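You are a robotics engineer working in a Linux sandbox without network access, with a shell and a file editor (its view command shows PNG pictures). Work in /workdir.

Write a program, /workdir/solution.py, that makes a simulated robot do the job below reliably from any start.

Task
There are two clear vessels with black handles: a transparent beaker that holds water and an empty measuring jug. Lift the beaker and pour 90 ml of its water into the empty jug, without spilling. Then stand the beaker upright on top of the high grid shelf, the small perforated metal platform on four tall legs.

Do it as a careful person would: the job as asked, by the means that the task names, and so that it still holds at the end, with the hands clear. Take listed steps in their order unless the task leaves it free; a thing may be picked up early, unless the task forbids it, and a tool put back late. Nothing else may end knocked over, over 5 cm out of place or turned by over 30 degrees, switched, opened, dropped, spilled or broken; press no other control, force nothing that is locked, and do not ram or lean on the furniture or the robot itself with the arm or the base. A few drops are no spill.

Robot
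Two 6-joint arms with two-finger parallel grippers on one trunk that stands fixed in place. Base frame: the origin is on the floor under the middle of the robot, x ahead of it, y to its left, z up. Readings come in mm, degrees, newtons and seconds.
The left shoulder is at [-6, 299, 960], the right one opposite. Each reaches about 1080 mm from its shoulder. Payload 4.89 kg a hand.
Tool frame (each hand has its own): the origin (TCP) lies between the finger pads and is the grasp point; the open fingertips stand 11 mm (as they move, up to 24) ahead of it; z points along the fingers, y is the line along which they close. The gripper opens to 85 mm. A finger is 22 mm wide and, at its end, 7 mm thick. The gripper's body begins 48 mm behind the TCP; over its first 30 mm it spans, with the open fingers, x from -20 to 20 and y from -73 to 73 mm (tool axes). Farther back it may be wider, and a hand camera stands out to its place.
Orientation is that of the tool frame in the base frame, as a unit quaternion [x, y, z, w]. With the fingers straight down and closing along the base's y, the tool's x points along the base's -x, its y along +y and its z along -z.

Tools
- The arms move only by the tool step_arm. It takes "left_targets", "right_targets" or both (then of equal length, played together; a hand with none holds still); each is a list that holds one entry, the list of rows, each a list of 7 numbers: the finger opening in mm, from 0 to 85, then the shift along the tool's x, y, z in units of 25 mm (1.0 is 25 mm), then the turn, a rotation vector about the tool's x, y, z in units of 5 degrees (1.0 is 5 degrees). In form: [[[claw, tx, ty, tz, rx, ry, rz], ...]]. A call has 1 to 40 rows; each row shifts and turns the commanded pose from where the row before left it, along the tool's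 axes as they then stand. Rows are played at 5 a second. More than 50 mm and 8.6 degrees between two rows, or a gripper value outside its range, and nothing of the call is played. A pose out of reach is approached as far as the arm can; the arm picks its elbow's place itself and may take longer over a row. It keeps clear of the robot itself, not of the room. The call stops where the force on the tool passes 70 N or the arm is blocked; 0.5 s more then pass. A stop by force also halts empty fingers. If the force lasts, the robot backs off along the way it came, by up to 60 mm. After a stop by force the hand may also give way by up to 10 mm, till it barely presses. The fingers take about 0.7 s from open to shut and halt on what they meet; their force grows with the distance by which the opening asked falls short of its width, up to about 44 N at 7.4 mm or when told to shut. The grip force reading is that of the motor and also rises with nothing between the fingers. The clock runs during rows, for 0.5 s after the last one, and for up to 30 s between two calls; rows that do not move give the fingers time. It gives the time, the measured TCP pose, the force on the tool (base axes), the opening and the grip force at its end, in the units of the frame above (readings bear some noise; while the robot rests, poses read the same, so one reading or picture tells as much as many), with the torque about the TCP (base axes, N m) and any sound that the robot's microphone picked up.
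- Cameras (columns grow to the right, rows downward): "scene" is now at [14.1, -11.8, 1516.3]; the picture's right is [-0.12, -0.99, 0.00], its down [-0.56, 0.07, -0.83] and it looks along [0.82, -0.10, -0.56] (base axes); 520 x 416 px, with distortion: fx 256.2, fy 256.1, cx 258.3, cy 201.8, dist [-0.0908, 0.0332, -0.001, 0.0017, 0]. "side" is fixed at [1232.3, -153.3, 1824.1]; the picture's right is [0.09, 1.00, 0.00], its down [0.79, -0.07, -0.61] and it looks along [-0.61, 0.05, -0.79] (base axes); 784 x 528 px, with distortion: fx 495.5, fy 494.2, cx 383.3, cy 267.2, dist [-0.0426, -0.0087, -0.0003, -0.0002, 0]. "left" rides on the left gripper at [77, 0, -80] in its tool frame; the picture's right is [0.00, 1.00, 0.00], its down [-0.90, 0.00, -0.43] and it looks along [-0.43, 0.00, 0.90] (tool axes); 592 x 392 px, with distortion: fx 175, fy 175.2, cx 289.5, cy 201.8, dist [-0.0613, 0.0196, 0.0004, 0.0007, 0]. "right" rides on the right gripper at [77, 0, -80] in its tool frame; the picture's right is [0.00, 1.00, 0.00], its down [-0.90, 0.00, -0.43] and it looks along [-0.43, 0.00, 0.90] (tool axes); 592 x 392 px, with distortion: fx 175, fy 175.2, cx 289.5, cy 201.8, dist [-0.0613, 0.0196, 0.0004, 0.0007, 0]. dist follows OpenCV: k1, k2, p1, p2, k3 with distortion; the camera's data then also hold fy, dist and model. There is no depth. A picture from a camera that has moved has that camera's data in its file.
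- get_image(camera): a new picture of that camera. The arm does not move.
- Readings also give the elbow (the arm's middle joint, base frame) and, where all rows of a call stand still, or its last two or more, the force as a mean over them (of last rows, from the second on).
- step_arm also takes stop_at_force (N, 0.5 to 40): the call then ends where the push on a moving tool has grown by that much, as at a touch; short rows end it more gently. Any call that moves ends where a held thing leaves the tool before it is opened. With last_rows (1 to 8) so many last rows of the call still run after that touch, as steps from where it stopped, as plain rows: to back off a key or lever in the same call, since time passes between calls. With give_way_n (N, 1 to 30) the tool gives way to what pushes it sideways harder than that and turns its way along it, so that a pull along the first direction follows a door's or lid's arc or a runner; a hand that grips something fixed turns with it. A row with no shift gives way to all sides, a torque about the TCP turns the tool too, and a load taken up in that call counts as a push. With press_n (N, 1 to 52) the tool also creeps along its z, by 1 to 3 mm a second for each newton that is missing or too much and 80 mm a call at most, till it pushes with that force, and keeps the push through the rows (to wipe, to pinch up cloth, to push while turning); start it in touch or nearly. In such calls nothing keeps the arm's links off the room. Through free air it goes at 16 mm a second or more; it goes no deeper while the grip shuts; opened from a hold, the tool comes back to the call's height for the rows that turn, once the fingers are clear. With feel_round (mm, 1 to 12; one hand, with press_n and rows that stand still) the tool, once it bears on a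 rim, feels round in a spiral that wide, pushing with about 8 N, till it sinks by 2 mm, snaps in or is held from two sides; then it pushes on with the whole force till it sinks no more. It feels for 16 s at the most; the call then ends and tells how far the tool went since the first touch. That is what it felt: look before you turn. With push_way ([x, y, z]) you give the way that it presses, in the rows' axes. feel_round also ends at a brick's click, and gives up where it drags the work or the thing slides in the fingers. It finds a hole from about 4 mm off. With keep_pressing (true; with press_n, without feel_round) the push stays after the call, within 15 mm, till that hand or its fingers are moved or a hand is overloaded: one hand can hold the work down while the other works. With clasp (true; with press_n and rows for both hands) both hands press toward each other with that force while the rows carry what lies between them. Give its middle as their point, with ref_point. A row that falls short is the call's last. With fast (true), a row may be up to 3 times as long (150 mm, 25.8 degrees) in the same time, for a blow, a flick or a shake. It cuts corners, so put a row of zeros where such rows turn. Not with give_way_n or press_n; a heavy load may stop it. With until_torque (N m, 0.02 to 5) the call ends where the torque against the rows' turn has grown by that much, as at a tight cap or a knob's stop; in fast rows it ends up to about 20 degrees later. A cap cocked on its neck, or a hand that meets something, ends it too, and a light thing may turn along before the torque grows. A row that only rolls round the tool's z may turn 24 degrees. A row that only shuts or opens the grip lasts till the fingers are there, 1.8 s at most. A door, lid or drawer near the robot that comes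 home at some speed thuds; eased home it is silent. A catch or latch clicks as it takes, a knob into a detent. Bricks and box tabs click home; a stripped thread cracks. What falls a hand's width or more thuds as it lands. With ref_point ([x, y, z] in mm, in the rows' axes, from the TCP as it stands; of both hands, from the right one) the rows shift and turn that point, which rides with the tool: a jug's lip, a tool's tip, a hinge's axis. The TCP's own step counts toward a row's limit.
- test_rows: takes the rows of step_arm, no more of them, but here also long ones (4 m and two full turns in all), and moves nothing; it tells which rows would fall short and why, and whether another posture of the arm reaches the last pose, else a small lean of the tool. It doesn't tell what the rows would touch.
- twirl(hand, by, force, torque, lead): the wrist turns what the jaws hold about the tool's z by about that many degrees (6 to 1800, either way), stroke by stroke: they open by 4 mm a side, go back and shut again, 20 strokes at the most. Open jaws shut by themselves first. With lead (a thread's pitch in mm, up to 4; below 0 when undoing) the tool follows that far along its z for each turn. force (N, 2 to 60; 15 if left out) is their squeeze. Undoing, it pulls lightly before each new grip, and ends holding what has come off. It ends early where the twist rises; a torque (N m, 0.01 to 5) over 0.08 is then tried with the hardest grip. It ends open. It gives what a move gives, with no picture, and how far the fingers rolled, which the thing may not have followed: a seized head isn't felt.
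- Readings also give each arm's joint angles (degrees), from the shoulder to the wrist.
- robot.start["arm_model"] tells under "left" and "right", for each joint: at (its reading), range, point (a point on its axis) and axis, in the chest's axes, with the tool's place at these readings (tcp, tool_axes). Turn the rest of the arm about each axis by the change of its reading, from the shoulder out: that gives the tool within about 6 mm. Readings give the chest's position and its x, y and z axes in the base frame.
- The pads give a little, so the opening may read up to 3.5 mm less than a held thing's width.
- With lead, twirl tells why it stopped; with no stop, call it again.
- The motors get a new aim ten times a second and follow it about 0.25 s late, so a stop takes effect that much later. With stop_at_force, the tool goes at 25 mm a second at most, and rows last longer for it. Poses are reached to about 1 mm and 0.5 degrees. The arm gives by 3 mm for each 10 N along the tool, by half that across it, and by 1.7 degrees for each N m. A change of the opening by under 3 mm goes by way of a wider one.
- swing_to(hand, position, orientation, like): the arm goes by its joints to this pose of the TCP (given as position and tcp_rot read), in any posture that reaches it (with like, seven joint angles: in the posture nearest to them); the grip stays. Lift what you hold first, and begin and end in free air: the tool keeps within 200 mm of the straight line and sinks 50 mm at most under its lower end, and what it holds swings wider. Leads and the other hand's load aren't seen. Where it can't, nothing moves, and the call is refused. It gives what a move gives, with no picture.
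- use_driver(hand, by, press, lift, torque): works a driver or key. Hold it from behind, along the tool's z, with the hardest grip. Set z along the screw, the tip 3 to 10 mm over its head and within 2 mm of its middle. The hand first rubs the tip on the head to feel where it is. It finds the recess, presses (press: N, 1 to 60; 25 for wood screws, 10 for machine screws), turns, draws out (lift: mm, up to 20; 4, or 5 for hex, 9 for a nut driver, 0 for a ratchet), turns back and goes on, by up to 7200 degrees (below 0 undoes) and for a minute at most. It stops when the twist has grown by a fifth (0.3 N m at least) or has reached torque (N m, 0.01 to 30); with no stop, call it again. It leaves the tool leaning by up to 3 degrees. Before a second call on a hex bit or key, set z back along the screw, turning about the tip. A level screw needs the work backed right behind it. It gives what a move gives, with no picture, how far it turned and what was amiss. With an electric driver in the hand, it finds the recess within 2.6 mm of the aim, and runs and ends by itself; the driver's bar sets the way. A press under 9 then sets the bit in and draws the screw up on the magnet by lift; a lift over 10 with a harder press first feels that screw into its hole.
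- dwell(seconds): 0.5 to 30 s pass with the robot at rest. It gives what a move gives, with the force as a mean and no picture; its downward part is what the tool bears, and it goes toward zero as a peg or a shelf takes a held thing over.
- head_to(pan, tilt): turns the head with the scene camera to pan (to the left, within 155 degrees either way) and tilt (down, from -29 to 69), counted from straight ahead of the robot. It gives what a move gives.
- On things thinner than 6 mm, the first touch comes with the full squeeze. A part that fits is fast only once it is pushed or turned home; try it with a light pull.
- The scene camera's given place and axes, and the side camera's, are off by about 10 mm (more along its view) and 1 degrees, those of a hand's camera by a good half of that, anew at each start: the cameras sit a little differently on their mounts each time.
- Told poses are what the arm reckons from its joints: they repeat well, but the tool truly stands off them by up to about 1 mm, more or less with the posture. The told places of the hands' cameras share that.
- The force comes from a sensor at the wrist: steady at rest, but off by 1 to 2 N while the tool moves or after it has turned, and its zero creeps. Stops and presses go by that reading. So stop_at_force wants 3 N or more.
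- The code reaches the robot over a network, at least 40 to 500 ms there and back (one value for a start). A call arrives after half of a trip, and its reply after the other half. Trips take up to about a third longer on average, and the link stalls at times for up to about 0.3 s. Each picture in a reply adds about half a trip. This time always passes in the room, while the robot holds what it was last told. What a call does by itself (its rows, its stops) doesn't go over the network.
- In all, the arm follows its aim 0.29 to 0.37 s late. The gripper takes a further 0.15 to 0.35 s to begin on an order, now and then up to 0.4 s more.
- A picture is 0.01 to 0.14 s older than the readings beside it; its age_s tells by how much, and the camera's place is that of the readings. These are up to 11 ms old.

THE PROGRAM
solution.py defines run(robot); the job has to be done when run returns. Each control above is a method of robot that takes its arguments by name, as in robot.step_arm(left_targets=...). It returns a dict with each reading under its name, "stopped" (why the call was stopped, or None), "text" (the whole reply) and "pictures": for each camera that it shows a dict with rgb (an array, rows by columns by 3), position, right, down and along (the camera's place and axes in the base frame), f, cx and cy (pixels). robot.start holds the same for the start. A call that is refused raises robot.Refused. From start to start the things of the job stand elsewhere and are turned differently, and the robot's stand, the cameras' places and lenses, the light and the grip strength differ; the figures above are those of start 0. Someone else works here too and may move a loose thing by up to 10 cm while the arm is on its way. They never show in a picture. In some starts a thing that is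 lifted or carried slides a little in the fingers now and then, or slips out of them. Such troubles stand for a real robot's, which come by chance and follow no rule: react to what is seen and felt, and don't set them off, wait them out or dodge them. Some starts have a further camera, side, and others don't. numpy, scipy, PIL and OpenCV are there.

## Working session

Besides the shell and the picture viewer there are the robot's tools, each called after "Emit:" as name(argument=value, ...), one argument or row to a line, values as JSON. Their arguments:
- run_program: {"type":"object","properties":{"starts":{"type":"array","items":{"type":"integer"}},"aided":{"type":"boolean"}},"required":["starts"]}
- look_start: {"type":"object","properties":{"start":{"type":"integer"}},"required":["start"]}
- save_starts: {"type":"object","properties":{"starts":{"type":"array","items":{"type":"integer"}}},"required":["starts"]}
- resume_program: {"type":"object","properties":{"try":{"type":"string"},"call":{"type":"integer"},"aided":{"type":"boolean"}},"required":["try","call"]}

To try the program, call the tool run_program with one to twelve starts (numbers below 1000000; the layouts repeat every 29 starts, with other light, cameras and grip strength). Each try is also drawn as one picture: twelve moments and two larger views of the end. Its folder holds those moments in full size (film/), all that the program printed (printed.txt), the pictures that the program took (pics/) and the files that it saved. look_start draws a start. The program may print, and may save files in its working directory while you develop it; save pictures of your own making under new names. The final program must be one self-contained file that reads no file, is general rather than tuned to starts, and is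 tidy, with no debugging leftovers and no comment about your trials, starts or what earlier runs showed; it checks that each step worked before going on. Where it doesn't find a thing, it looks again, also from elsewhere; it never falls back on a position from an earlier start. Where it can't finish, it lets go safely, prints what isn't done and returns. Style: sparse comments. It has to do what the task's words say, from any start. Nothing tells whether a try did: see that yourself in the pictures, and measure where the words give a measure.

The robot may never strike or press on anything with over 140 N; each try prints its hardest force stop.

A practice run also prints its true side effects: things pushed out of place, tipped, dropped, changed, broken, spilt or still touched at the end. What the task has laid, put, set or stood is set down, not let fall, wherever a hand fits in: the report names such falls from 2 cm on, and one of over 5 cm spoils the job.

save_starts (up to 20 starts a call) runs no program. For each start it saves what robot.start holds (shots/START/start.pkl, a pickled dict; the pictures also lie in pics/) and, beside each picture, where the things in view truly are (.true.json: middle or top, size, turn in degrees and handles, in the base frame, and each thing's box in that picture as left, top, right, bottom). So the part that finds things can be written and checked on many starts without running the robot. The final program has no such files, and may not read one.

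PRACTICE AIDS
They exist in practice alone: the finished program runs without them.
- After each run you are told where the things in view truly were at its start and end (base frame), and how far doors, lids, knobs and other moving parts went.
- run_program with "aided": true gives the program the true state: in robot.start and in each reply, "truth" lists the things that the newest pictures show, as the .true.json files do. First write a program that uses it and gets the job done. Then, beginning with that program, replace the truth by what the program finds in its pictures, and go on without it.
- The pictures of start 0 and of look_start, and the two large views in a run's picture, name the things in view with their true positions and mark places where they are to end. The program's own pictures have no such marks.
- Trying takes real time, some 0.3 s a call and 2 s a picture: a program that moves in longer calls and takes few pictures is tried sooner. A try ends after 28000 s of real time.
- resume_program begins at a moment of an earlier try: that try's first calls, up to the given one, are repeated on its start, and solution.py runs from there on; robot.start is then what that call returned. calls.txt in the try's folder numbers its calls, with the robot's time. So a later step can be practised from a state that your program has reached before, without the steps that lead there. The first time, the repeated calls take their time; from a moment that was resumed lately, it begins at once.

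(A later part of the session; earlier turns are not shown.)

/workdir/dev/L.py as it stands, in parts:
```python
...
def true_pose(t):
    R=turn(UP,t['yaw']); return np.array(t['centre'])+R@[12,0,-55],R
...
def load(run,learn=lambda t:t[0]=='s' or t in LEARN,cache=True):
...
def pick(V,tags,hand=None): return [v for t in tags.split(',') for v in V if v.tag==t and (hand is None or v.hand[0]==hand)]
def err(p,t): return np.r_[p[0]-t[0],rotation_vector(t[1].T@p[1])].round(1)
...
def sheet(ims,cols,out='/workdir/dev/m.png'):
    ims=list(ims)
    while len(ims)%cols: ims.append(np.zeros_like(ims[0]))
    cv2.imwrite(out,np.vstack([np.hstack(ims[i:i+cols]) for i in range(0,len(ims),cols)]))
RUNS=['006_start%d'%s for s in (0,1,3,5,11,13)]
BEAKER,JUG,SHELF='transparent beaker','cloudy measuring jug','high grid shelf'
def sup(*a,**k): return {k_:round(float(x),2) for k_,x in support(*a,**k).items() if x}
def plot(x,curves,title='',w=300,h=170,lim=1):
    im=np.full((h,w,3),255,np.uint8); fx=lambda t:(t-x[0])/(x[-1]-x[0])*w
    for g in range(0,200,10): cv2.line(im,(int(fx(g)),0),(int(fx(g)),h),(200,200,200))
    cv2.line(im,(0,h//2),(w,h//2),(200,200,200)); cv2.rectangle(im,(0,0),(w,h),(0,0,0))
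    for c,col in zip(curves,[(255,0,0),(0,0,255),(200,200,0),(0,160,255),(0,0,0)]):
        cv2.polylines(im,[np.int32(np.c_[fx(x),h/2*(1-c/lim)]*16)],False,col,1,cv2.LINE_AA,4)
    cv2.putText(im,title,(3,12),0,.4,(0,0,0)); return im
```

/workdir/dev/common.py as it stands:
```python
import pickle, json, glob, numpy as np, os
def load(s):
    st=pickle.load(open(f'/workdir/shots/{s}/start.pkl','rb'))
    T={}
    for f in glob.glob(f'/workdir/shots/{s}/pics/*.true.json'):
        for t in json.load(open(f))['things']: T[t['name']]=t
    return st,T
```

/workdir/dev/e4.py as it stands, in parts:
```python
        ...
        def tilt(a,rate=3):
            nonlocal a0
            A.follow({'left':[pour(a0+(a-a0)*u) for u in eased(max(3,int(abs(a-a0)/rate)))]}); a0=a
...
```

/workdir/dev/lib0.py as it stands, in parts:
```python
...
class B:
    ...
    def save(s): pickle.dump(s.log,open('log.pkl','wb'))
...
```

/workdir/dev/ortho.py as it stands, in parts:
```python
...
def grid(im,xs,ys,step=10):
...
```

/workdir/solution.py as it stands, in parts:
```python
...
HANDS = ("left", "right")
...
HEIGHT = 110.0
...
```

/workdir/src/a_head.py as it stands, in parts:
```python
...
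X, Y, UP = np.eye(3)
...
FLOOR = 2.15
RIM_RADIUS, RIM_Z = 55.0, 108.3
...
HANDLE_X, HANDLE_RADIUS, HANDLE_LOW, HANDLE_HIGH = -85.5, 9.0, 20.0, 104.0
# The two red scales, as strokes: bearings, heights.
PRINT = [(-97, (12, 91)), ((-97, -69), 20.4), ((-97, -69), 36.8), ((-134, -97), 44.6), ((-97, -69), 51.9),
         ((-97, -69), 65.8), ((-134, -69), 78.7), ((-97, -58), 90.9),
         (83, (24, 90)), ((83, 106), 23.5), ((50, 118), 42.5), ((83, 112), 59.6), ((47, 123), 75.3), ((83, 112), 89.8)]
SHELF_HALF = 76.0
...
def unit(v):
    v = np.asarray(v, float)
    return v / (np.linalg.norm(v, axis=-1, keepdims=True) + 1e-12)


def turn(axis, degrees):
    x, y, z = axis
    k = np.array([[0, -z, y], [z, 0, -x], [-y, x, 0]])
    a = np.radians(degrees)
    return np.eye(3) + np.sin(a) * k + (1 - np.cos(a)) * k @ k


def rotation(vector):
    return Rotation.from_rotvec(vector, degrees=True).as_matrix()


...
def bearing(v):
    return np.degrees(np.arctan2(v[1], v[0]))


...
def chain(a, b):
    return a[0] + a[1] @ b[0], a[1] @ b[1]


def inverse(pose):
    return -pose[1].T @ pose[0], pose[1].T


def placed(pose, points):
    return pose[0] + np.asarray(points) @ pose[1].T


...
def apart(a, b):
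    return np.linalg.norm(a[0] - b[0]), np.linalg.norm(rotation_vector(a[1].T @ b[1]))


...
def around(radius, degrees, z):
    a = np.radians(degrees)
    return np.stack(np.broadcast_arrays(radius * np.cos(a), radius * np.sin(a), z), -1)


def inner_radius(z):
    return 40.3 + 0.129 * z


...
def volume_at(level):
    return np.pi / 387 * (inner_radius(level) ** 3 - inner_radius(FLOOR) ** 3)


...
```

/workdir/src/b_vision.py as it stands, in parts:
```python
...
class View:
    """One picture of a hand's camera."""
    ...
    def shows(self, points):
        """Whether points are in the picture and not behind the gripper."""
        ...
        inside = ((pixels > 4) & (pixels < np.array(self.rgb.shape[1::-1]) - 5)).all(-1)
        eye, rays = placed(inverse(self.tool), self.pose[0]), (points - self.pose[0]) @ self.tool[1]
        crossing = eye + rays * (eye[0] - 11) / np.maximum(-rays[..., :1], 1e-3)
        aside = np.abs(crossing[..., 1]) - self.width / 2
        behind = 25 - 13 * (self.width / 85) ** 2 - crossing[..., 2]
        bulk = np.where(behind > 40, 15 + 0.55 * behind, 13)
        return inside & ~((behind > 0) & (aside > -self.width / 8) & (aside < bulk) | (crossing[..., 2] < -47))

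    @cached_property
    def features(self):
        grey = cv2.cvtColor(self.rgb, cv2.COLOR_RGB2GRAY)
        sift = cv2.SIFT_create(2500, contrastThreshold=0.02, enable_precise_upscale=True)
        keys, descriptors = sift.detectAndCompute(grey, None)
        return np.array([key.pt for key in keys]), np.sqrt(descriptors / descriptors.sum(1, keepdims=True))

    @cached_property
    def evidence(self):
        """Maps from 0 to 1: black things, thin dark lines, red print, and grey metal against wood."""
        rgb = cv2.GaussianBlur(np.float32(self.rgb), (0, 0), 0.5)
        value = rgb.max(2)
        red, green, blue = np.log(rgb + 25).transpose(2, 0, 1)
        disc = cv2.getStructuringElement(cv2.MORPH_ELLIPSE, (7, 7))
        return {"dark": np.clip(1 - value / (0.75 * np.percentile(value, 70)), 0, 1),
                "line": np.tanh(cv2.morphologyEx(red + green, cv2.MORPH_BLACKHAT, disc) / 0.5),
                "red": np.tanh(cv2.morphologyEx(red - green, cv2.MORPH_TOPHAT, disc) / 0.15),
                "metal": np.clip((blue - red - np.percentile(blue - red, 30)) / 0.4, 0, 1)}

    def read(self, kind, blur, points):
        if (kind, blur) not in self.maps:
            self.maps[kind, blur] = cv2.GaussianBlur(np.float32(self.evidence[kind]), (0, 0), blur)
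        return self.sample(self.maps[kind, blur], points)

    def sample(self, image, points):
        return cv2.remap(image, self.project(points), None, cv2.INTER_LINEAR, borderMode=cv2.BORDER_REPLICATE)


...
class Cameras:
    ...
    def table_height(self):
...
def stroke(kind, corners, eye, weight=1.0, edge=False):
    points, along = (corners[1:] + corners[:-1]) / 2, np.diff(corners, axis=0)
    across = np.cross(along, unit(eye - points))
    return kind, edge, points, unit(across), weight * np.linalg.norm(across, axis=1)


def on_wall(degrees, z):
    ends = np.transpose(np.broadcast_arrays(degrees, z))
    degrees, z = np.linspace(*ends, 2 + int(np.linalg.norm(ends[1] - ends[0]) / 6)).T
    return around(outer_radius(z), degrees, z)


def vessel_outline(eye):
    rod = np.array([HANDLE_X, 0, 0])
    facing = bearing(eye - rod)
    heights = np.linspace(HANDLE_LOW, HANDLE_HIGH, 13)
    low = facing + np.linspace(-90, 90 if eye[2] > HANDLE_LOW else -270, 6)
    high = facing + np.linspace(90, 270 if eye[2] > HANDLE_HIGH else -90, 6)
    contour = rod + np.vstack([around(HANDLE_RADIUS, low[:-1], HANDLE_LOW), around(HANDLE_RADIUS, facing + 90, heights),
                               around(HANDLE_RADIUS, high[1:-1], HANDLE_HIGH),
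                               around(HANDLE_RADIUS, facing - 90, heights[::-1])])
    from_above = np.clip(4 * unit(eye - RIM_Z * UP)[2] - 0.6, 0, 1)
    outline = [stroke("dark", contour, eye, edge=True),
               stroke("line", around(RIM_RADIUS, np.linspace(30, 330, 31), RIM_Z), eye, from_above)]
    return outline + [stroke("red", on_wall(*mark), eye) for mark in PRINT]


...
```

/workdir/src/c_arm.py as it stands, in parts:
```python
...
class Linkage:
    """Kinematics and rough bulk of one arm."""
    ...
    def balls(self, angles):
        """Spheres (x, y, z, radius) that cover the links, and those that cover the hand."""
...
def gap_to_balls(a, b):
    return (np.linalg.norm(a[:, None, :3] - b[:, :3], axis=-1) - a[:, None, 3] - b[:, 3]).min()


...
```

View /workdir/dev/m.png

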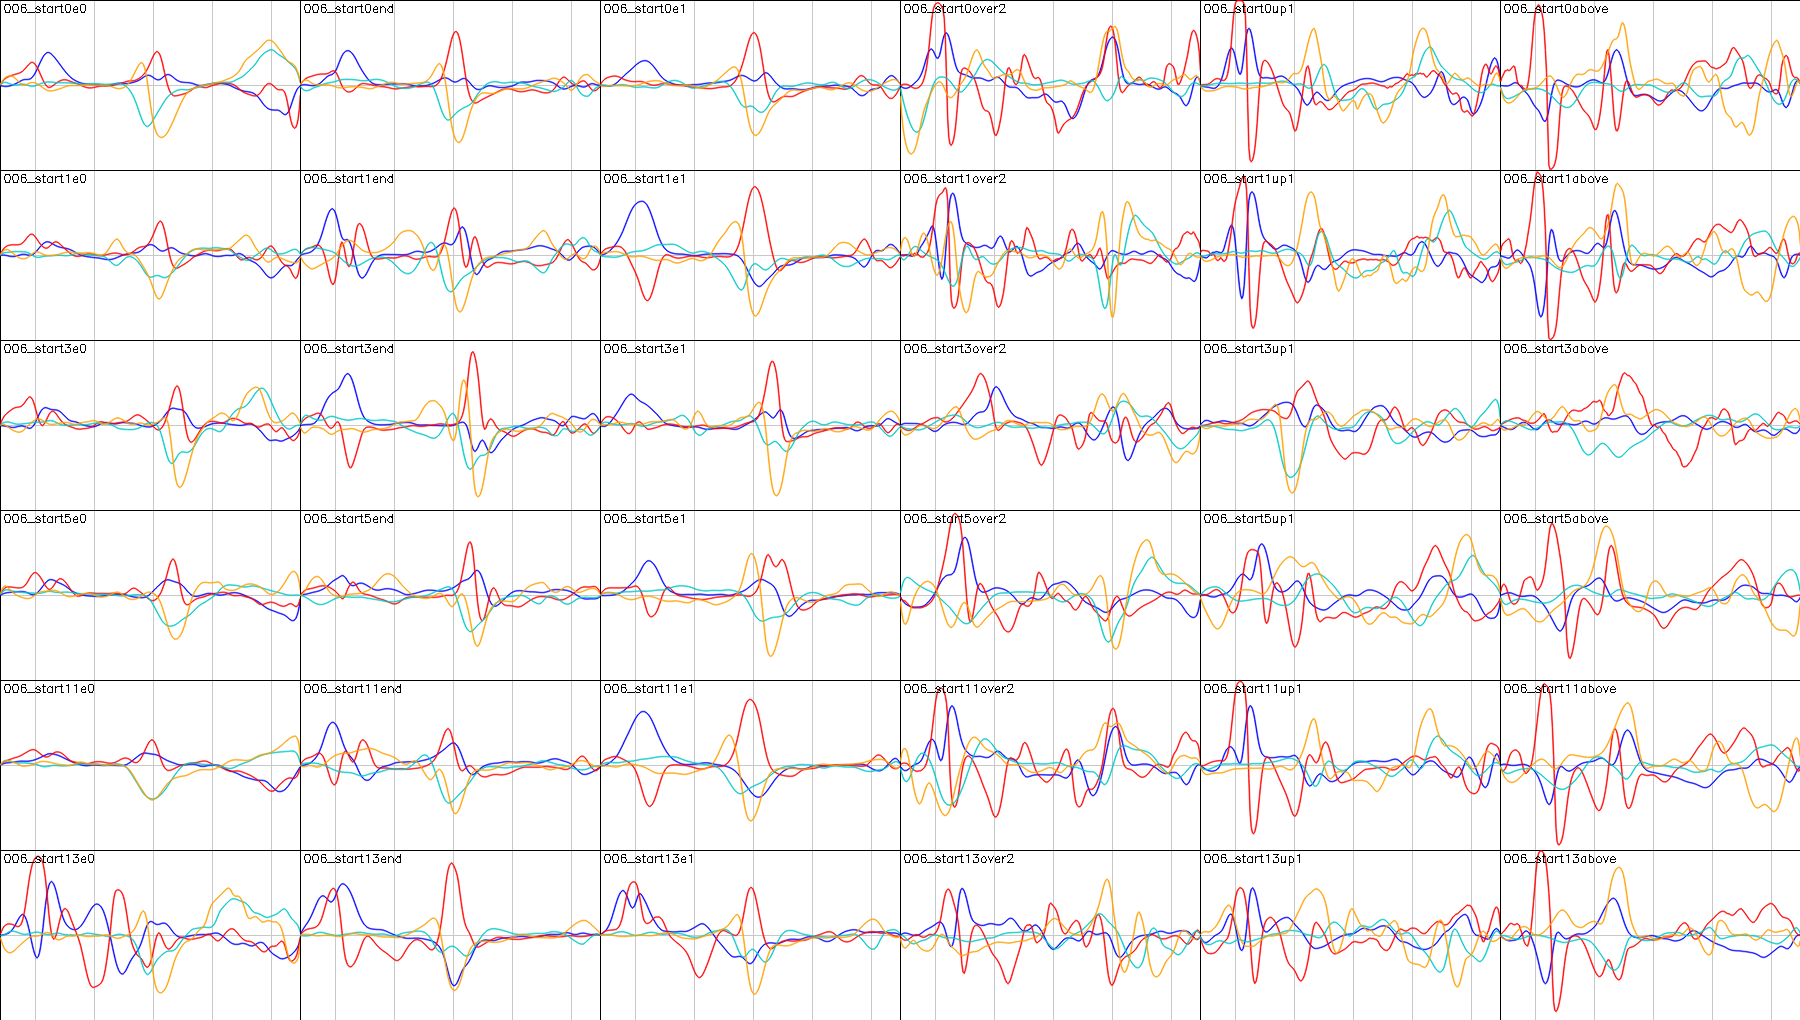

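```bash
cd /workdir && python3 - <<'E'
p='/workdir/src/b_vision.py'; s=open(p).read()
a=s.index("    @cached_property\n    def evidence"); b=s.index("    def read(")
s=s[:a]+'''    @cached_property
    def evidence(self):
        """Maps from 0 to 1: black things, slim black things, thin dark lines, red print, grey against wood."""
        rgb = cv2.GaussianBlur(np.float32(self.rgb), (0, 0), 0.5)
        red, green, blue = np.log(rgb + 25).transpose(2, 0, 1)
        dark = np.clip(1 - rgb.max(2) / (0.75 * np.percentile(rgb.max(2), 70)), 0, 1)
        small, large = (cv2.getStructuringElement(cv2.MORPH_ELLIPSE, (size, size)) for size in (7, 21))
        return {"dark": dark,
                "slim": cv2.morphologyEx(dark, cv2.MORPH_TOPHAT, large),
                "line": np.tanh(cv2.morphologyEx(red + green, cv2.MORPH_BLACKHAT, small) / 0.5),
                "red": np.tanh(cv2.morphologyEx(red - green, cv2.MORPH_TOPHAT, small) / 0.15),
                "grey": np.clip((blue - red - np.percentile(blue - red, 30)) / 0.4, 0, 1)}

'''+s[b:]
a=s.index("def vessel_outline")
s=s[:a]+'''def rim_outline(eye, gap=0):
    from_above = np.clip(4 * unit(eye - RIM_Z * UP)[2] - 0.6, 0, 1)
    return [stroke("line", around(RIM_RADIUS, np.linspace(gap, 360 - gap, 31), RIM_Z), eye, from_above)]


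def vessel_outline(eye):
    facing = bearing(eye - HANDLE_X * X)
    heights = np.linspace(HANDLE_LOW, HANDLE_HIGH, 13)
    low = facing + np.linspace(-90, 90 if eye[2] > HANDLE_LOW else -270, 6)
    high = facing + np.linspace(90, 270 if eye[2] > HANDLE_HIGH else -90, 6)
    parts = (low[:-1], HANDLE_LOW), (facing + 90, heights), (high[1:-1], HANDLE_HIGH), (facing - 90, heights[::-1])
    handle = HANDLE_X * X + np.vstack([around(HANDLE_RADIUS, *part) for part in parts])
    scales = [stroke("red", on_wall(*mark), eye, 2.0) for mark in PRINT]
    scales = "red", False, *(np.concatenate(part) for part in list(zip(*scales))[2:])
    return [stroke("dark", handle, eye, edge=True), scales] + rim_outline(eye, 30)


def shelf_outline(eye):
    corners = around(SHELF_HALF * np.sqrt(2), 45 + 90 * np.arange(5), 0)
    border = np.vstack([*np.linspace(corners[:-1], corners[1:], 12, endpoint=False, axis=1), corners[0]])
    return [stroke("grey", border, eye, float(unit(eye)[2] > 0.2), edge=True)]


class Probes:
    """Where to read the maps of some views, in a thing's own frame, to test poses near a given one."""

    def __init__(self, views, pose, outline, blur=0.7):
        self.blur, self.tests = blur, []
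        for view in views:
            eye = placed(inverse(pose), view.pose[0])
            for kind, edge, points, normals, weights in outline(eye):
                pixel = np.linalg.norm(points - eye, axis=1) / view.focal[0]
                step = normals * pixel[:, None] * (1.2 * blur + 0.6)
                used = view.shows(placed(pose, points)) & (weights > 0)
                offsets, signs = ((-1, 1), (1, -1)) if edge else ((0, -1.8, 1.8), (1, -0.5, -0.5))
                if used.any():
                    self.tests.append((view, kind, np.vstack([(points + k * step)[used] for k in offsets]),
                                       np.outer(signs, (weights / np.maximum(pixel, 1.0))[used]).ravel()))

    def merit(self, positions, axes, only=None):
        return sum((view.read(kind, self.blur, points @ np.swapaxes(axes, -1, -2) + positions[:, None]) @ weights
                    for view, kind, points, weights in self.tests if only in (None, kind)), np.zeros(len(positions)))


def support(views, pose, outline, kind=None):
    """How well the views bear out a pose, in one map or in all: about 0 where the thing is not."""
    probes = Probes(views, pose, outline)
    most = sum(weights[weights > 0].sum() for _, tested, _, weights in probes.tests if kind in (None, tested))
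    return probes.merit(pose[0][None], pose[1], kind)[0] / (most + 30)


def fit(views, pose, outline, spread, pivot=(0, 0, 0), blurs=(2.5, 1.3, 0.7), size=50, seed=0):
    """The pose that the views bear out best, by differential evolution from blurred to sharp.

    spread bounds three shifts and three turns about the pivot, in the thing's own axes.
    """
    random = np.random.default_rng(seed)
    spread, pivot = np.asarray(spread, float), np.asarray(pivot, float)

    def poses(genes):
        axes = rotation(genes[:, 3:] * spread[3:])
        return placed(pose, pivot + genes[:, :3] * spread[:3] - axes @ pivot), pose[1] @ axes

    best, crowd = pose, np.vstack([np.zeros(6), random.uniform(-1, 1, (size, 6))])
    for blur in blurs:
        probes = Probes(views, best, outline, blur)
        crowd[1::2] = np.clip(crowd[1::2] + random.normal(0, blur, crowd[1::2].shape) / (spread + 1), -1, 1)
        merit = probes.merit(*poses(crowd))
        for _ in range(16):
            leaders = crowd[random.choice(np.argsort(-merit)[:size // 6], len(crowd))]
            steps = leaders - crowd + random.permutation(crowd) - random.permutation(crowd)
            trials = np.clip(crowd + random.uniform(0.4, 0.9, (len(crowd), 1)) * steps, -1, 1)
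            rated = probes.merit(*poses(trials))
            crowd[rated > merit] = trials[rated > merit]
            merit = np.maximum(merit, rated)
        best = tuple(part[merit.argmax()] for part in poses(crowd))
    return best


# ---------------------------------------------------------------- finding things

def likely_places(views, kind, heights, shape_filter, count):
    """The points within reach at which a map, averaged over the views, looks most like a shape."""
    cells = np.stack(np.meshgrid(np.arange(400, 1150, 7.0), np.arange(-700, 700, 7.0), heights), -1)
    flat = cells.reshape(len(cells), -1, 3)
    total, seen = np.zeros((2, *flat.shape[:2]))
    for view in views:
        shown = view.shows(flat)
        total += shown * view.read(kind, 1.3, flat)
        seen += shown
    score = shape_filter((total / (seen + 2)).reshape(cells.shape[:3]))
    peaks = score == ndimage.maximum_filter(score, (7, 7, 5))
    return cells[peaks][np.argsort(-score[peaks])[:count]]


def find_vessels(views, table):
    """Upright vessels, the clearest first: a slim black handle with a rim beside it."""
    def rod(volume):
        return ndimage.uniform_filter(volume, (1, 1, 7)) - ndimage.uniform_filter(volume, (7, 7, 7))

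    found = []
    for place in likely_places(views, "slim", table + np.arange(10, 220, 12.0), rod, 10):
        foot = place - HANDLE[2] * UP
        yaws, rises = (grid.ravel() for grid in np.meshgrid(np.arange(0, 360, 3), np.arange(-20, 21, 4)))
        feet = foot + around(-HANDLE_X, yaws, rises)
        best = Probes(views, (foot, np.eye(3)), rim_outline, 1.3).merit(feet, np.eye(3)).argmax()
        pose = fit(views, (feet[best], turn(UP, yaws[best])), vessel_outline, (8, 8, 8, 0, 0, 8), size=24)
        handle, rim = (support(views, pose, vessel_outline, kind) for kind in ("dark", "line"))
        found.append((handle * rim, pose, handle, rim))
    return found


def find_shelf(views, table):
    """The middle of the top of a small metal square high over the table, or None."""
    def plate(volume):
        return ndimage.uniform_filter(volume, (19, 19, 1)) - ndimage.uniform_filter(volume, (29, 29, 1))

    poses = [fit(views, (place, turn(UP, yaw)), shelf_outline, (30, 30, 30, 0, 0, 25), blurs=(5, 2.5, 0.7))
             for place in likely_places(views, "grey", table + np.arange(100, 300, 12.0), plate, 3) for yaw in (0, 45)]
    return [(support(views, pose, shelf_outline),pose) for pose in poses]


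def waterline(view, pose):
    """For each of LEVELS, how clearly the near and the far edge of a water surface show in an upright vessel."""
    facing = bearing(placed(inverse(pose), view.pose[0]))
    heights = LEVELS[:, None] + MENISCUS
    light = np.log(np.float32(view.rgb[..., 0]) + 10)
    edges = []
    for arc, sign in ((np.arange(-50, 51, 2), -1), (np.arange(120, 241, 2), 1)):
        points = placed(pose, around(inner_radius(heights), facing + arc, heights))
        slope = ndimage.gaussian_filter1d(view.sample(light, points), 4, axis=0, order=1) / (LEVELS[1] - LEVELS[0])
        edges.append((np.tanh(sign * slope / 0.06) * view.shows(points)).mean(1))
    return np.array(edges)


'''
open(p,'w').write(s)
p='/workdir/src/a_head.py'; s=open(p).read()
s=s.replace("# The two red","HANDLE = np.array([HANDLE_X, 0.0, 65.0])\nLEVELS = np.arange(FLOOR, 80, 0.2)\nMENISCUS = 0.9\n# The two red")
open(p,'w').write(s)
p='/workdir/dev/L.py'; s=open(p).read()
s=s.replace("def sup(*a,**k): return {k_:round(float(x),2) for k_,x in support(*a,**k).items() if x}","def sup(*a): return [round(float(support(*a,k)),2) for k in (None,'dark','line','red')]").replace("'metal'","'grey'")
open(p,'w').write(s)
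E
cd dev && cat > t9.py <<'E'
from L import *
for run in RUNS:
    V,C=load(run,lambda t:t[0]=='s' and t[1].isdigit(),cache=False); S=C.views; tb=C.table_height(); t=time.time()
    F=find_vessels(S,tb); print(run,tb,round(time.time()-t,1))
    for i,(sc,p,h,r) in enumerate(F):
        e=[(n[:6],err(p,true_pose(S[0].truth[n]))) for n in (BEAKER,JUG) if apart(p,true_pose(S[0].truth[n]))[0]<20]
        if e:
            w=np.mean([waterline(v,p).mean(0) for v in S],0); P=placed(p,around(25,np.arange(0,360,30),np.array([[8.],[16]])))
            g=np.concatenate([v.read('grey',.7,P)[v.shows(P)] for v in S]).mean()
            print('   ',i,round(h,2),round(r,2),e,'water',round(LEVELS[w.argmax()],1),w.max().round(2),'grey',g.round(2))
        elif sc>0.01: print('   ',i,round(h,2),round(r,2),p[0].round())
    t=time.time(); F=find_shelf(S,tb); print('   shelf',round(time.time()-t,1),[(round(float(s),2),err(p,(np.array(S[0].truth[SHELF]['top']),np.eye(3)))[[0,1,2,5]].round().tolist()) for s,p in F])
E
python3 t9.py
```

```text
006_start0 894 7.3
    0 0.49 0.44 [('cloudy', array([ 0.5,  0.6, -0.6,  0. ,  0. ,  0.2]))] water 23.4 0.06 grey 0.16
    1 0.38 0.15 [('transp', array([-1. , -0.5, -0.4,  0. ,  0. ,  0.1]))] water 29.4 0.16 grey 0.99
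   shelf 1.9 [(0.53, [1.0, 2.0, 1.0, 0.0]), (0.1, [-21.0, 10.0, 23.0, 20.0]), (0.22, [-26.0, 904.0, 7.0, 1.0]), (0.09, [-23.0, 908.0, -10.0, 20.0]), (0.0, [548.0, 722.0, 79.0, -25.0]), (0.0, [559.0, 740.0, 71.0, 20.0])]
006_start1 890 6.6
    0 0.47 0.43 [('cloudy', array([-0.7,  0.1, -1.3,  0. ,  0. ,  0.3]))] water 13.2 0.04 grey 0.17
    1 0.37 0.04 [890.   3. 891.]
    9 0.14 0.13 [ 683.  498. 1035.]
   shelf 1.6 [(0.48, [2.0, 0.0, -0.0, 0.0]), (0.11, [-4.0, -2.0, -0.0, 70.0]), (0.17, [-8.0, 877.0, -79.0, 1.0]), (0.1, [-11.0, 882.0, -81.0, 22.0]), (0.47, [260.0, -224.0, 100.0, -1.0]), (0.16, [250.0, -197.0, 114.0, 20.0])]
006_start3 892 8.1
    0 0.42 0.34 [('cloudy', array([-0.8, -0.4, -0.5,  0. ,  0. , -0.6]))] water 8.6 0.05 grey 0.09
    1 0.39 0.03 [891. -33. 892.]
   shelf 1.8 [(0.46, [-0.0, 2.0, 1.0, 0.0]), (0.1, [-8.0, -6.0, 3.0, 22.0]), (0.17, [18.0, 936.0, -20.0, 11.0]), (0.11, [-0.0, 891.0, 2.0, 21.0]), (0.1, [-18.0, 878.0, 17.0, 11.0]), (0.15, [-23.0, 894.0, -2.0, 28.0])]
006_start5 860 8.1
    0 0.37 0.33 [('cloudy', array([-0. , -1.6, -1.2,  0. ,  0. ,  0.3]))] water 27.6 0.04 grey 0.11
    1 0.37 0.15 [('transp', array([-0.2,  0.3, -2.2,  0. ,  0. ,  0.4]))] water 28.8 0.14 grey 0.99
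   shelf 1.6 [(0.49, [0.0, 3.0, 1.0, 0.0]), (0.11, [-18.0, 10.0, 13.0, 20.0]), (0.18, [18.0, 964.0, -38.0, -2.0]), (0.12, [-16.0, 933.0, -11.0, 28.0]), (0.17, [261.0, 1020.0, -97.0, -21.0]), (0.18, [264.0, 1027.0, -100.0, 69.0])]
006_start11 894 6.7
    0 0.45 0.39 [('cloudy', array([1.4, 1. , 0.3, 0. , 0. , 0. ]))] water 31.8 0.04 grey 0.11
    1 0.34 0.11 [('transp', array([ 0.1,  1. , -0.9,  0. ,  0. ,  0. ]))] water 29.4 0.11 grey 0.98
   shelf 1.7 [(0.4, [1.0, 3.0, 1.0, 0.0]), (0.09, [-10.0, -1.0, 7.0, 20.0]), (0.12, [22.0, 956.0, -18.0, 23.0]), (0.12, [-29.0, 926.0, -1.0, 30.0]), (0.09, [2.0, -6.0, -17.0, -0.0]), (0.05, [4.0, 14.0, -17.0, 68.0])]
006_start13 892 7.1
    0 0.44 0.39 [('cloudy', array([-0.1, -1.2, -1.4,  0. ,  0. ,  0.1]))] water 13.8 0.04 grey 0.12
    1 0.41 0.14 [('transp', array([-0.7, -0.3, -2.3,  0. ,  0. , -0.1]))] water 28.8 0.14 grey 0.99
    9 0.1 0.12 [ 619.  497. 1028.]
   shelf 1.6 [(0.5, [0.0, 3.0, -1.0, 0.0]), (0.11, [3.0, -9.0, -4.0, 20.0]), (0.13, [-38.0, 20.0, 29.0, -1.0]), (0.09, [-34.0, 25.0, 30.0, 22.0]), (0.2, [12.0, 961.0, -40.0, 2.0]), (0.11, [0.0, 929.0, -15.0, 34.0])]
```

```bash
cd /workdir/dev && cat > t10.py <<'E'
from L import *
PO=pickle.load(open('cache/poses.pkl','rb')); ims=[]; data=[]
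for run in RUNS:
    V,C=load(run); J=PO[run]['J']; ref=waterline(pick(V,'ref44')[0],J); ims.append(plot(LEVELS,ref,run+' ref')); print(run,'ref',ref.mean(0).max().round(2))
    for a in (58,62,64.5,65.5):
        o=[]
        for v in pick(V,f'd{a}_0,d{a}_1,d{a}_2'+(',end,e1,e2,e0' if a==65.5 else '')):
            w=waterline(v,J); m=w.mean(0); o.append((round(float(volume_at(LEVELS[m.argmax()])),1),round(float(m.max()),2)))
            if v.tag[-2:] in('_2','e1'): ims.append(plot(LEVELS,w,v.tag))
        B=PO[run][f'p{a}']; up=B[1][2]; tilt=np.degrees(np.arctan2(-up[0],up[2])); print('  ',a,tilt.round(1),'roll',np.degrees(np.arcsin(up[1])).round(1),o)
        data.append((tilt,o[2][0]))
sheet(ims,6); np.save('cache/tilt.npy',data)
E
python3 t10.py
```

```text
006_start0 ref 0.25
   58 58.4 roll -1.2 [(37.0, 0.77), (37.0, 0.77), (37.0, 0.78)]
   62 62.4 roll -1.6 [(70.1, 0.79), (70.1, 0.79), (68.9, 0.79)]
   64.5 64.8 roll -1.7 [(82.5, 0.68), (85.9, 0.78), (85.9, 0.78)]
   65.5 65.6 roll -1.7 [(95.1, 0.77), (93.9, 0.77), (93.9, 0.77), (95.1, 0.78), (92.8, 0.73), (90.5, 0.66), (96.2, 0.66)]
006_start1 ref 0.15
   58 58.0 roll -1.6 [(32.7, 0.58), (32.7, 0.57), (32.7, 0.58)]
   62 62.2 roll -1.7 [(66.7, 0.52), (66.7, 0.53), (66.7, 0.52)]
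   64.5 64.8 roll -1.5 [(89.3, 0.62), (89.3, 0.63), (89.3, 0.63)]
   65.5 65.6 roll -1.9 [(95.1, 0.67), (95.1, 0.67), (95.1, 0.67), (95.1, 0.71), (93.9, 0.87), (85.9, 0.66), (98.5, 0.62)]
006_start3 ref 0.18
   58 61.8 roll -18.3 [(90.5, 0.34), (91.6, 0.34), (90.5, 0.35)]
   62 66.2 roll -18.0 [(107.8, 0.32), (123.1, 0.35), (124.3, 0.35)]
   64.5 69.0 roll -18.4 [(137.5, 0.42), (137.5, 0.41), (137.5, 0.4)]
   65.5 70.1 roll -18.3 [(143.5, 0.38), (144.7, 0.39), (144.7, 0.39), (113.7, 0.81), (111.3, 0.86), (106.7, 0.16), (116.0, 0.73)]
006_start5 ref 0.24
   58 60.4 roll -3.1 [(55.6, 0.52), (55.6, 0.51), (55.6, 0.52)]
   62 64.0 roll -2.1 [(83.6, 0.57), (83.6, 0.57), (83.6, 0.56)]
   64.5 66.7 roll -2.4 [(100.9, 0.59), (100.9, 0.59), (100.9, 0.58)]
   65.5 67.8 roll -2.3 [(110.2, 0.59), (111.3, 0.59), (110.2, 0.61), (110.2, 0.62), (106.7, 0.7), (106.7, 0.66), (111.3, 0.63)]
006_start11 ref 0.12
   58 58.6 roll -1.9 [(39.2, 0.47), (39.2, 0.47), (39.2, 0.47)]
   62 62.3 roll -2.3 [(71.2, 0.54), (70.1, 0.54), (70.1, 0.56)]
   64.5 65.1 roll -2.1 [(85.9, 0.6), (85.9, 0.58), (85.9, 0.59)]
   65.5 65.5 roll -2.2 [(89.3, 0.53), (90.5, 0.54), (90.5, 0.54), (89.3, 0.58), (89.3, 0.82), (85.9, 0.63), (90.5, 0.52)]
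006_start13 ref 0.15
   58 58.3 roll -1.5 [(30.6, 0.79), (30.6, 0.78), (30.6, 0.78)]
   62 62.7 roll -1.0 [(64.5, 0.81), (65.6, 0.82), (65.6, 0.82)]
   64.5 64.9 roll -1.3 [(81.3, 0.78), (82.5, 0.78), (82.5, 0.79)]
   65.5 66.0 roll -1.0 [(90.5, 0.81), (90.5, 0.8), (90.5, 0.81), (91.6, 0.82), (90.5, 0.75), (89.3, 0.66), (303.3, 0.63)]
```

View /workdir/dev/m.png

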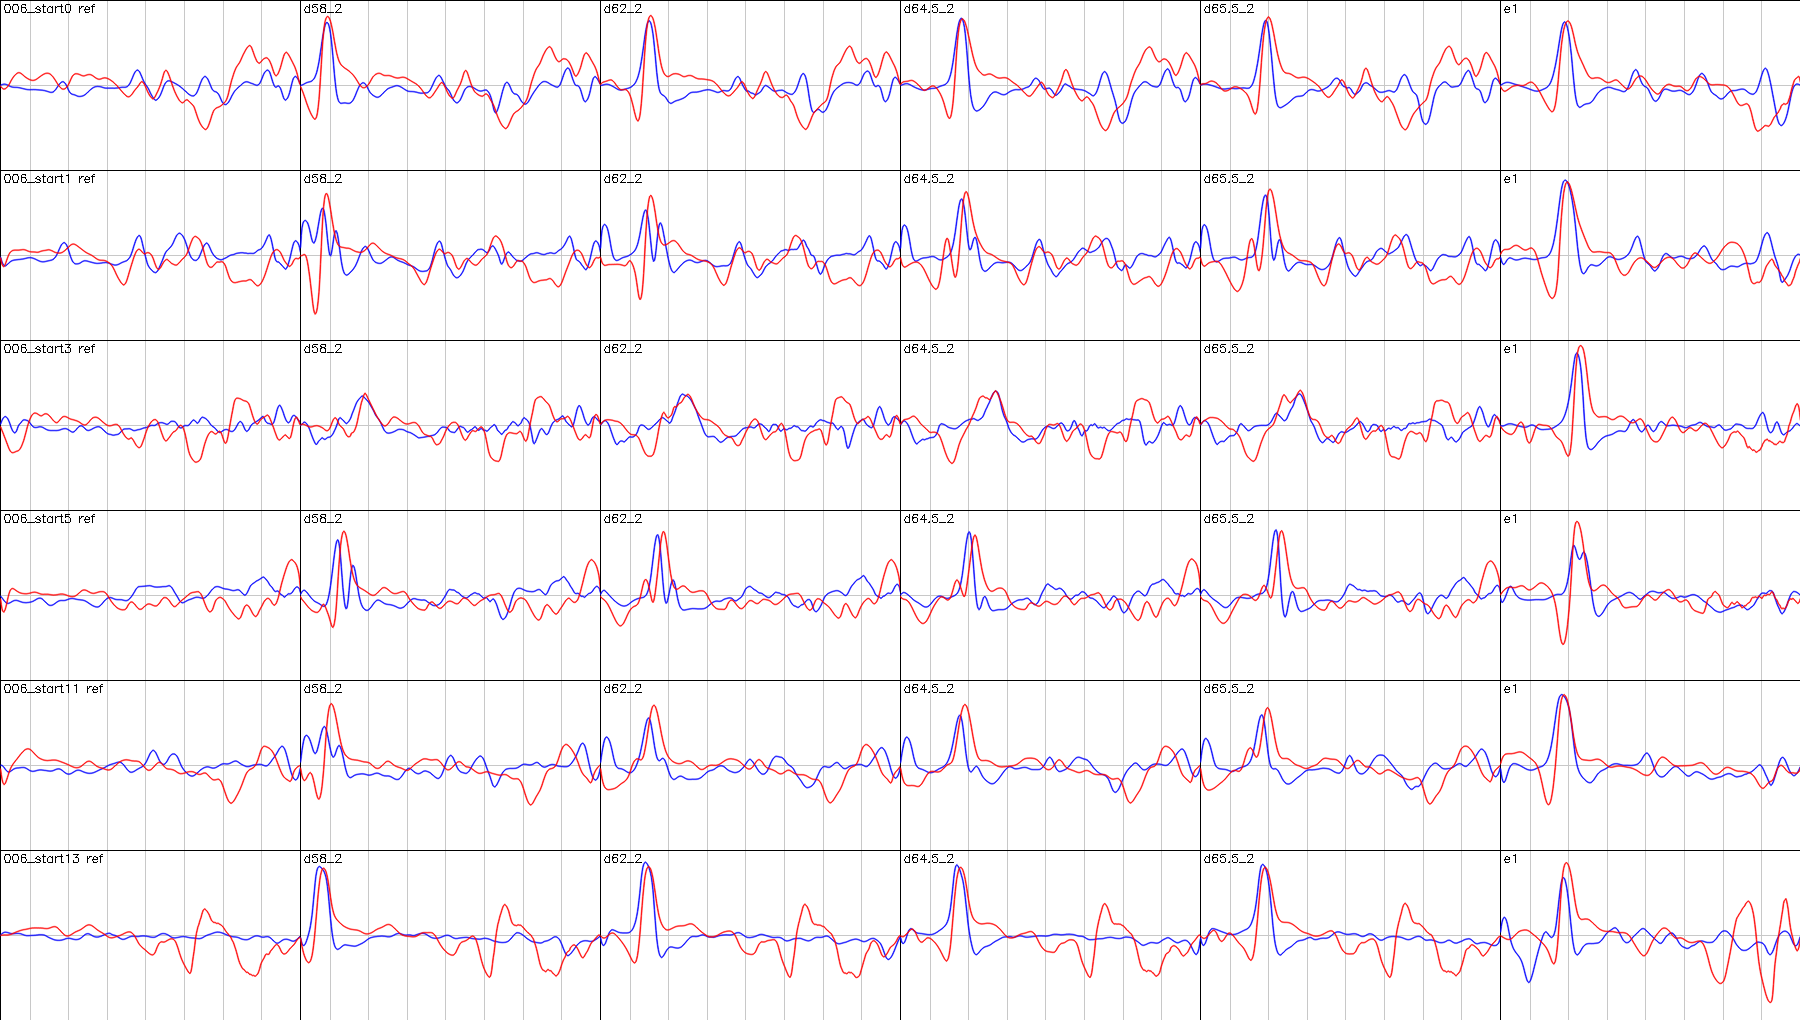

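```bash
cd /workdir/dev && cat > t11.py <<'E'
from L import *
from scipy.optimize import least_squares
import common
def ret(t,xl,zl):
    z=np.arange(FLOOR+.25,HEIGHT,.5); r=inner_radius(z)
    c=np.clip((xl+(z-zl)/np.tan(np.radians(t)))/r,-1,1)
    return (r*r*(np.arccos(c)-c*np.sqrt(1-c*c))).sum()*.5/1000
D=np.load('cache/tilt.npy'); D=np.delete(D,range(8,12),0); D[:,1]=151-D[:,1]; D=np.vstack([D,[[68,41],[72,24],[76,9]]])
r=least_squares(lambda x:[ret(t,*x)-v for t,v in D],[60,100]); print(r.x,r.fun.round(1))
for zl in (100,103,106,110):
    r=least_squares(lambda x:[ret(t,x[0],zl)-v for t,v in D],[60]); print(zl,r.x,r.fun.std().round(2),[round(ret(t,r.x[0],zl)) for t in (10,20,30,40,50,55,60,65,70,75,80)])
for s in range(0,40,5):
    st,T=common.load(s); o=[]
    for h in HANDS:
        tool=np.array(st[h+'_position']),Rotation.from_quat(st[h+'_tcp_rot']).as_matrix(); v=View(st['pictures'][h],h,tool,85)
        c=chain(inverse(tool),v.told); o+=[c[0],c[1][:,2],v.focal,v.rgb.shape]
    print(s,*o)
for run in RUNS:
    V,C=load(run); st,T=common.load(int(run[9:])); L={h:Linkage(st,h) for h in HANDS}; o=[]
    for v in pick(V,'s0,s1,s2,s3,w0,w1,w2,w3,ref,d65.5_2','r'):
        b=[np.vstack(L[h].balls(np.array(v.st[h+'_joint angles'])[Linkage.JOINTS])) for h in HANDS]
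        o.append((v.tag,round(gap_to_balls(*b))))
    print(run,o,'h',round(bearing(v.tool[1][:,2])),v.st['left_joint angles'],v.st['right_joint angles'],pick(V,'ref')[0].st['left_joint angles'])
E
python3 t11.py
```

```text
[ 57.16 100.33] [ 1.6 -0.5 -0.8  1.9  0.3 -0.8  2.7  3.2  2.7  2.9  1.5  3.8  1.7  2.1 -2.6 -1.1 -4.2 -5.4 -5.2 -4.   2.7 -1.6 -1.9]
100 [56.99] 2.77 [594, 508, 418, 317, 201, 147, 101, 63, 33, 10, 0]
103 [58.52] 2.97 [617, 528, 434, 329, 207, 151, 102, 62, 31, 9, 0]
106 [60.06] 3.58 [640, 548, 451, 342, 214, 155, 104, 62, 29, 7, 0]
110 [62.12] 4.72 [672, 575, 472, 358, 224, 160, 105, 61, 27, 5, 0]
0 [ 76.44  -0.25 -79.75] [-0.43 -0.    0.9 ] [175.  175.2] (392, 592, 3) [ 77.3    0.56 -79.9 ] [-0.43 -0.    0.9 ] [175.  175.2] (392, 592, 3)
5 [ 76.9  -0.3 -79.6] [-0.43  0.    0.9 ] [175.  175.2] (392, 592, 3) [ 77.    -0.05 -80.  ] [-0.43  0.    0.9 ] [175.  175.2] (392, 592, 3)
10 [ 76.46  -0.2  -79.75] [-0.43  0.    0.9 ] [175.  175.2] (392, 592, 3) [ 77.2   0.3 -80. ] [-0.43  0.    0.9 ] [175.  175.2] (392, 592, 3)
15 [ 76.4   0.3 -79.9] [-0.43  0.    0.9 ] [175.  175.2] (392, 592, 3) [ 77.2   0.  -80. ] [-0.43  0.    0.9 ] [175.  175.2] (392, 592, 3)
20 [ 76.4  -0.5 -79.5] [-0.43 -0.    0.9 ] [175.  175.2] (392, 592, 3) [ 76.6    0.41 -80.2 ] [-0.43 -0.    0.9 ] [175.  175.2] (392, 592, 3)
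25 [ 76.5    0.15 -79.8 ] [-0.43  0.    0.9 ] [175.  175.2] (392, 592, 3) [ 77.34   0.1  -79.95] [-0.43 -0.    0.9 ] [175.  175.2] (392, 592, 3)
30 [ 77.1  -0.7 -79.7] [-0.43  0.    0.9 ] [175.  175.2] (392, 592, 3) [ 76.56   0.56 -79.95] [-0.43  0.    0.9 ] [175.  175.2] (392, 592, 3)
35 [ 76.5   0.6 -79.6] [-0.43  0.    0.9 ] [175.  175.2] (392, 592, 3) [ 77.5  -0.1 -80. ] [-0.43 -0.    0.9 ] [175.  175.2] (392, 592, 3)
006_start0 [('s0', 253), ('s1', 122), ('s2', 208), ('s3', 360), ('w0', 34), ('w1', 2), ('w2', 32), ('w3', 54), ('ref', 142), ('d65.5_2', 117)] h 30 [2.0, 11.3, 0.0, 103.1, 161.8, 106.0, -63.7] [37.3, 37.9, 0.0, 92.4, 191.6, 96.4, 3.4] [-19.9, 13.2, 0.0, 105.9, 150.3, 51.6, -45.7]
006_start1 [('s0', 253), ('s1', 121), ('s2', 207), ('s3', 359), ('w0', 56), ('w1', 35), ('w2', 40), ('w3', 89), ('ref', 164), ('d65.5_2', 136)] h 50 [-10.4, 0.8, 0.0, 115.4, 165.4, 97.0, -72.3] [38.6, 39.5, 0.0, 89.2, 189.6, 80.1, -5.5] [-33.1, 5.4, 0.0, 112.4, 138.7, 45.8, -61.5]
006_start3 [('s0', 252), ('s1', 123), ('s2', 207), ('s3', 360), ('w0', -4), ('w1', -5), ('w2', -4), ('w3', 23), ('ref', 166), ('d65.5_2', 122)] h 50 [-3.6, 13.9, 0.0, 100.2, 162.6, 102.1, -67.8] [31.7, 44.4, 0.0, 79.7, 184.2, 73.7, -9.1] [-25.6, 17.9, 0.0, 98.7, 144.0, 48.6, -52.2]
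006_start5 [('s0', 252), ('s1', 123), ('s2', 208), ('s3', 359), ('w0', 30), ('w1', 64), ('w2', 21), ('w3', 54), ('ref', 162), ('d65.5_2', 135)] h 50 [5.2, 9.6, 0.0, 105.1, 161.5, 108.4, -61.6] [26.3, 33.0, 0.0, 100.9, 193.1, 69.3, -11.8] [-17.9, 10.3, 0.0, 110.1, 153.2, 52.5, -43.2]
006_start11 [('s0', 252), ('s1', 123), ('s2', 208), ('s3', 359), ('w0', 55), ('w1', 83), ('w2', 48), ('w3', 73), ('ref', 166), ('d65.5_2', 136)] h 50 [8.9, 9.2, 0.0, 105.6, 161.0, 111.1, -59.4] [24.2, 29.8, 0.0, 106.7, 195.5, 67.7, -12.8] [-15.1, 9.1, 0.0, 111.7, 155.3, 54.0, -40.9]
006_start13 [('s0', 253), ('s1', 122), ('s2', 208), ('s3', 359), ('w0', -12), ('w1', -11), ('w2', -31), ('w3', -31), ('ref', 176), ('d65.5_2', 119)] h 40 [0.7, 19.5, 0.0, 92.5, 159.7, 105.4, -64.8] [27.3, 35.2, 0.0, 84.3, 179.9, 79.2, -6.0] [-19.2, 22.5, 0.0, 93.3, 147.5, 51.6, -45.2]
```

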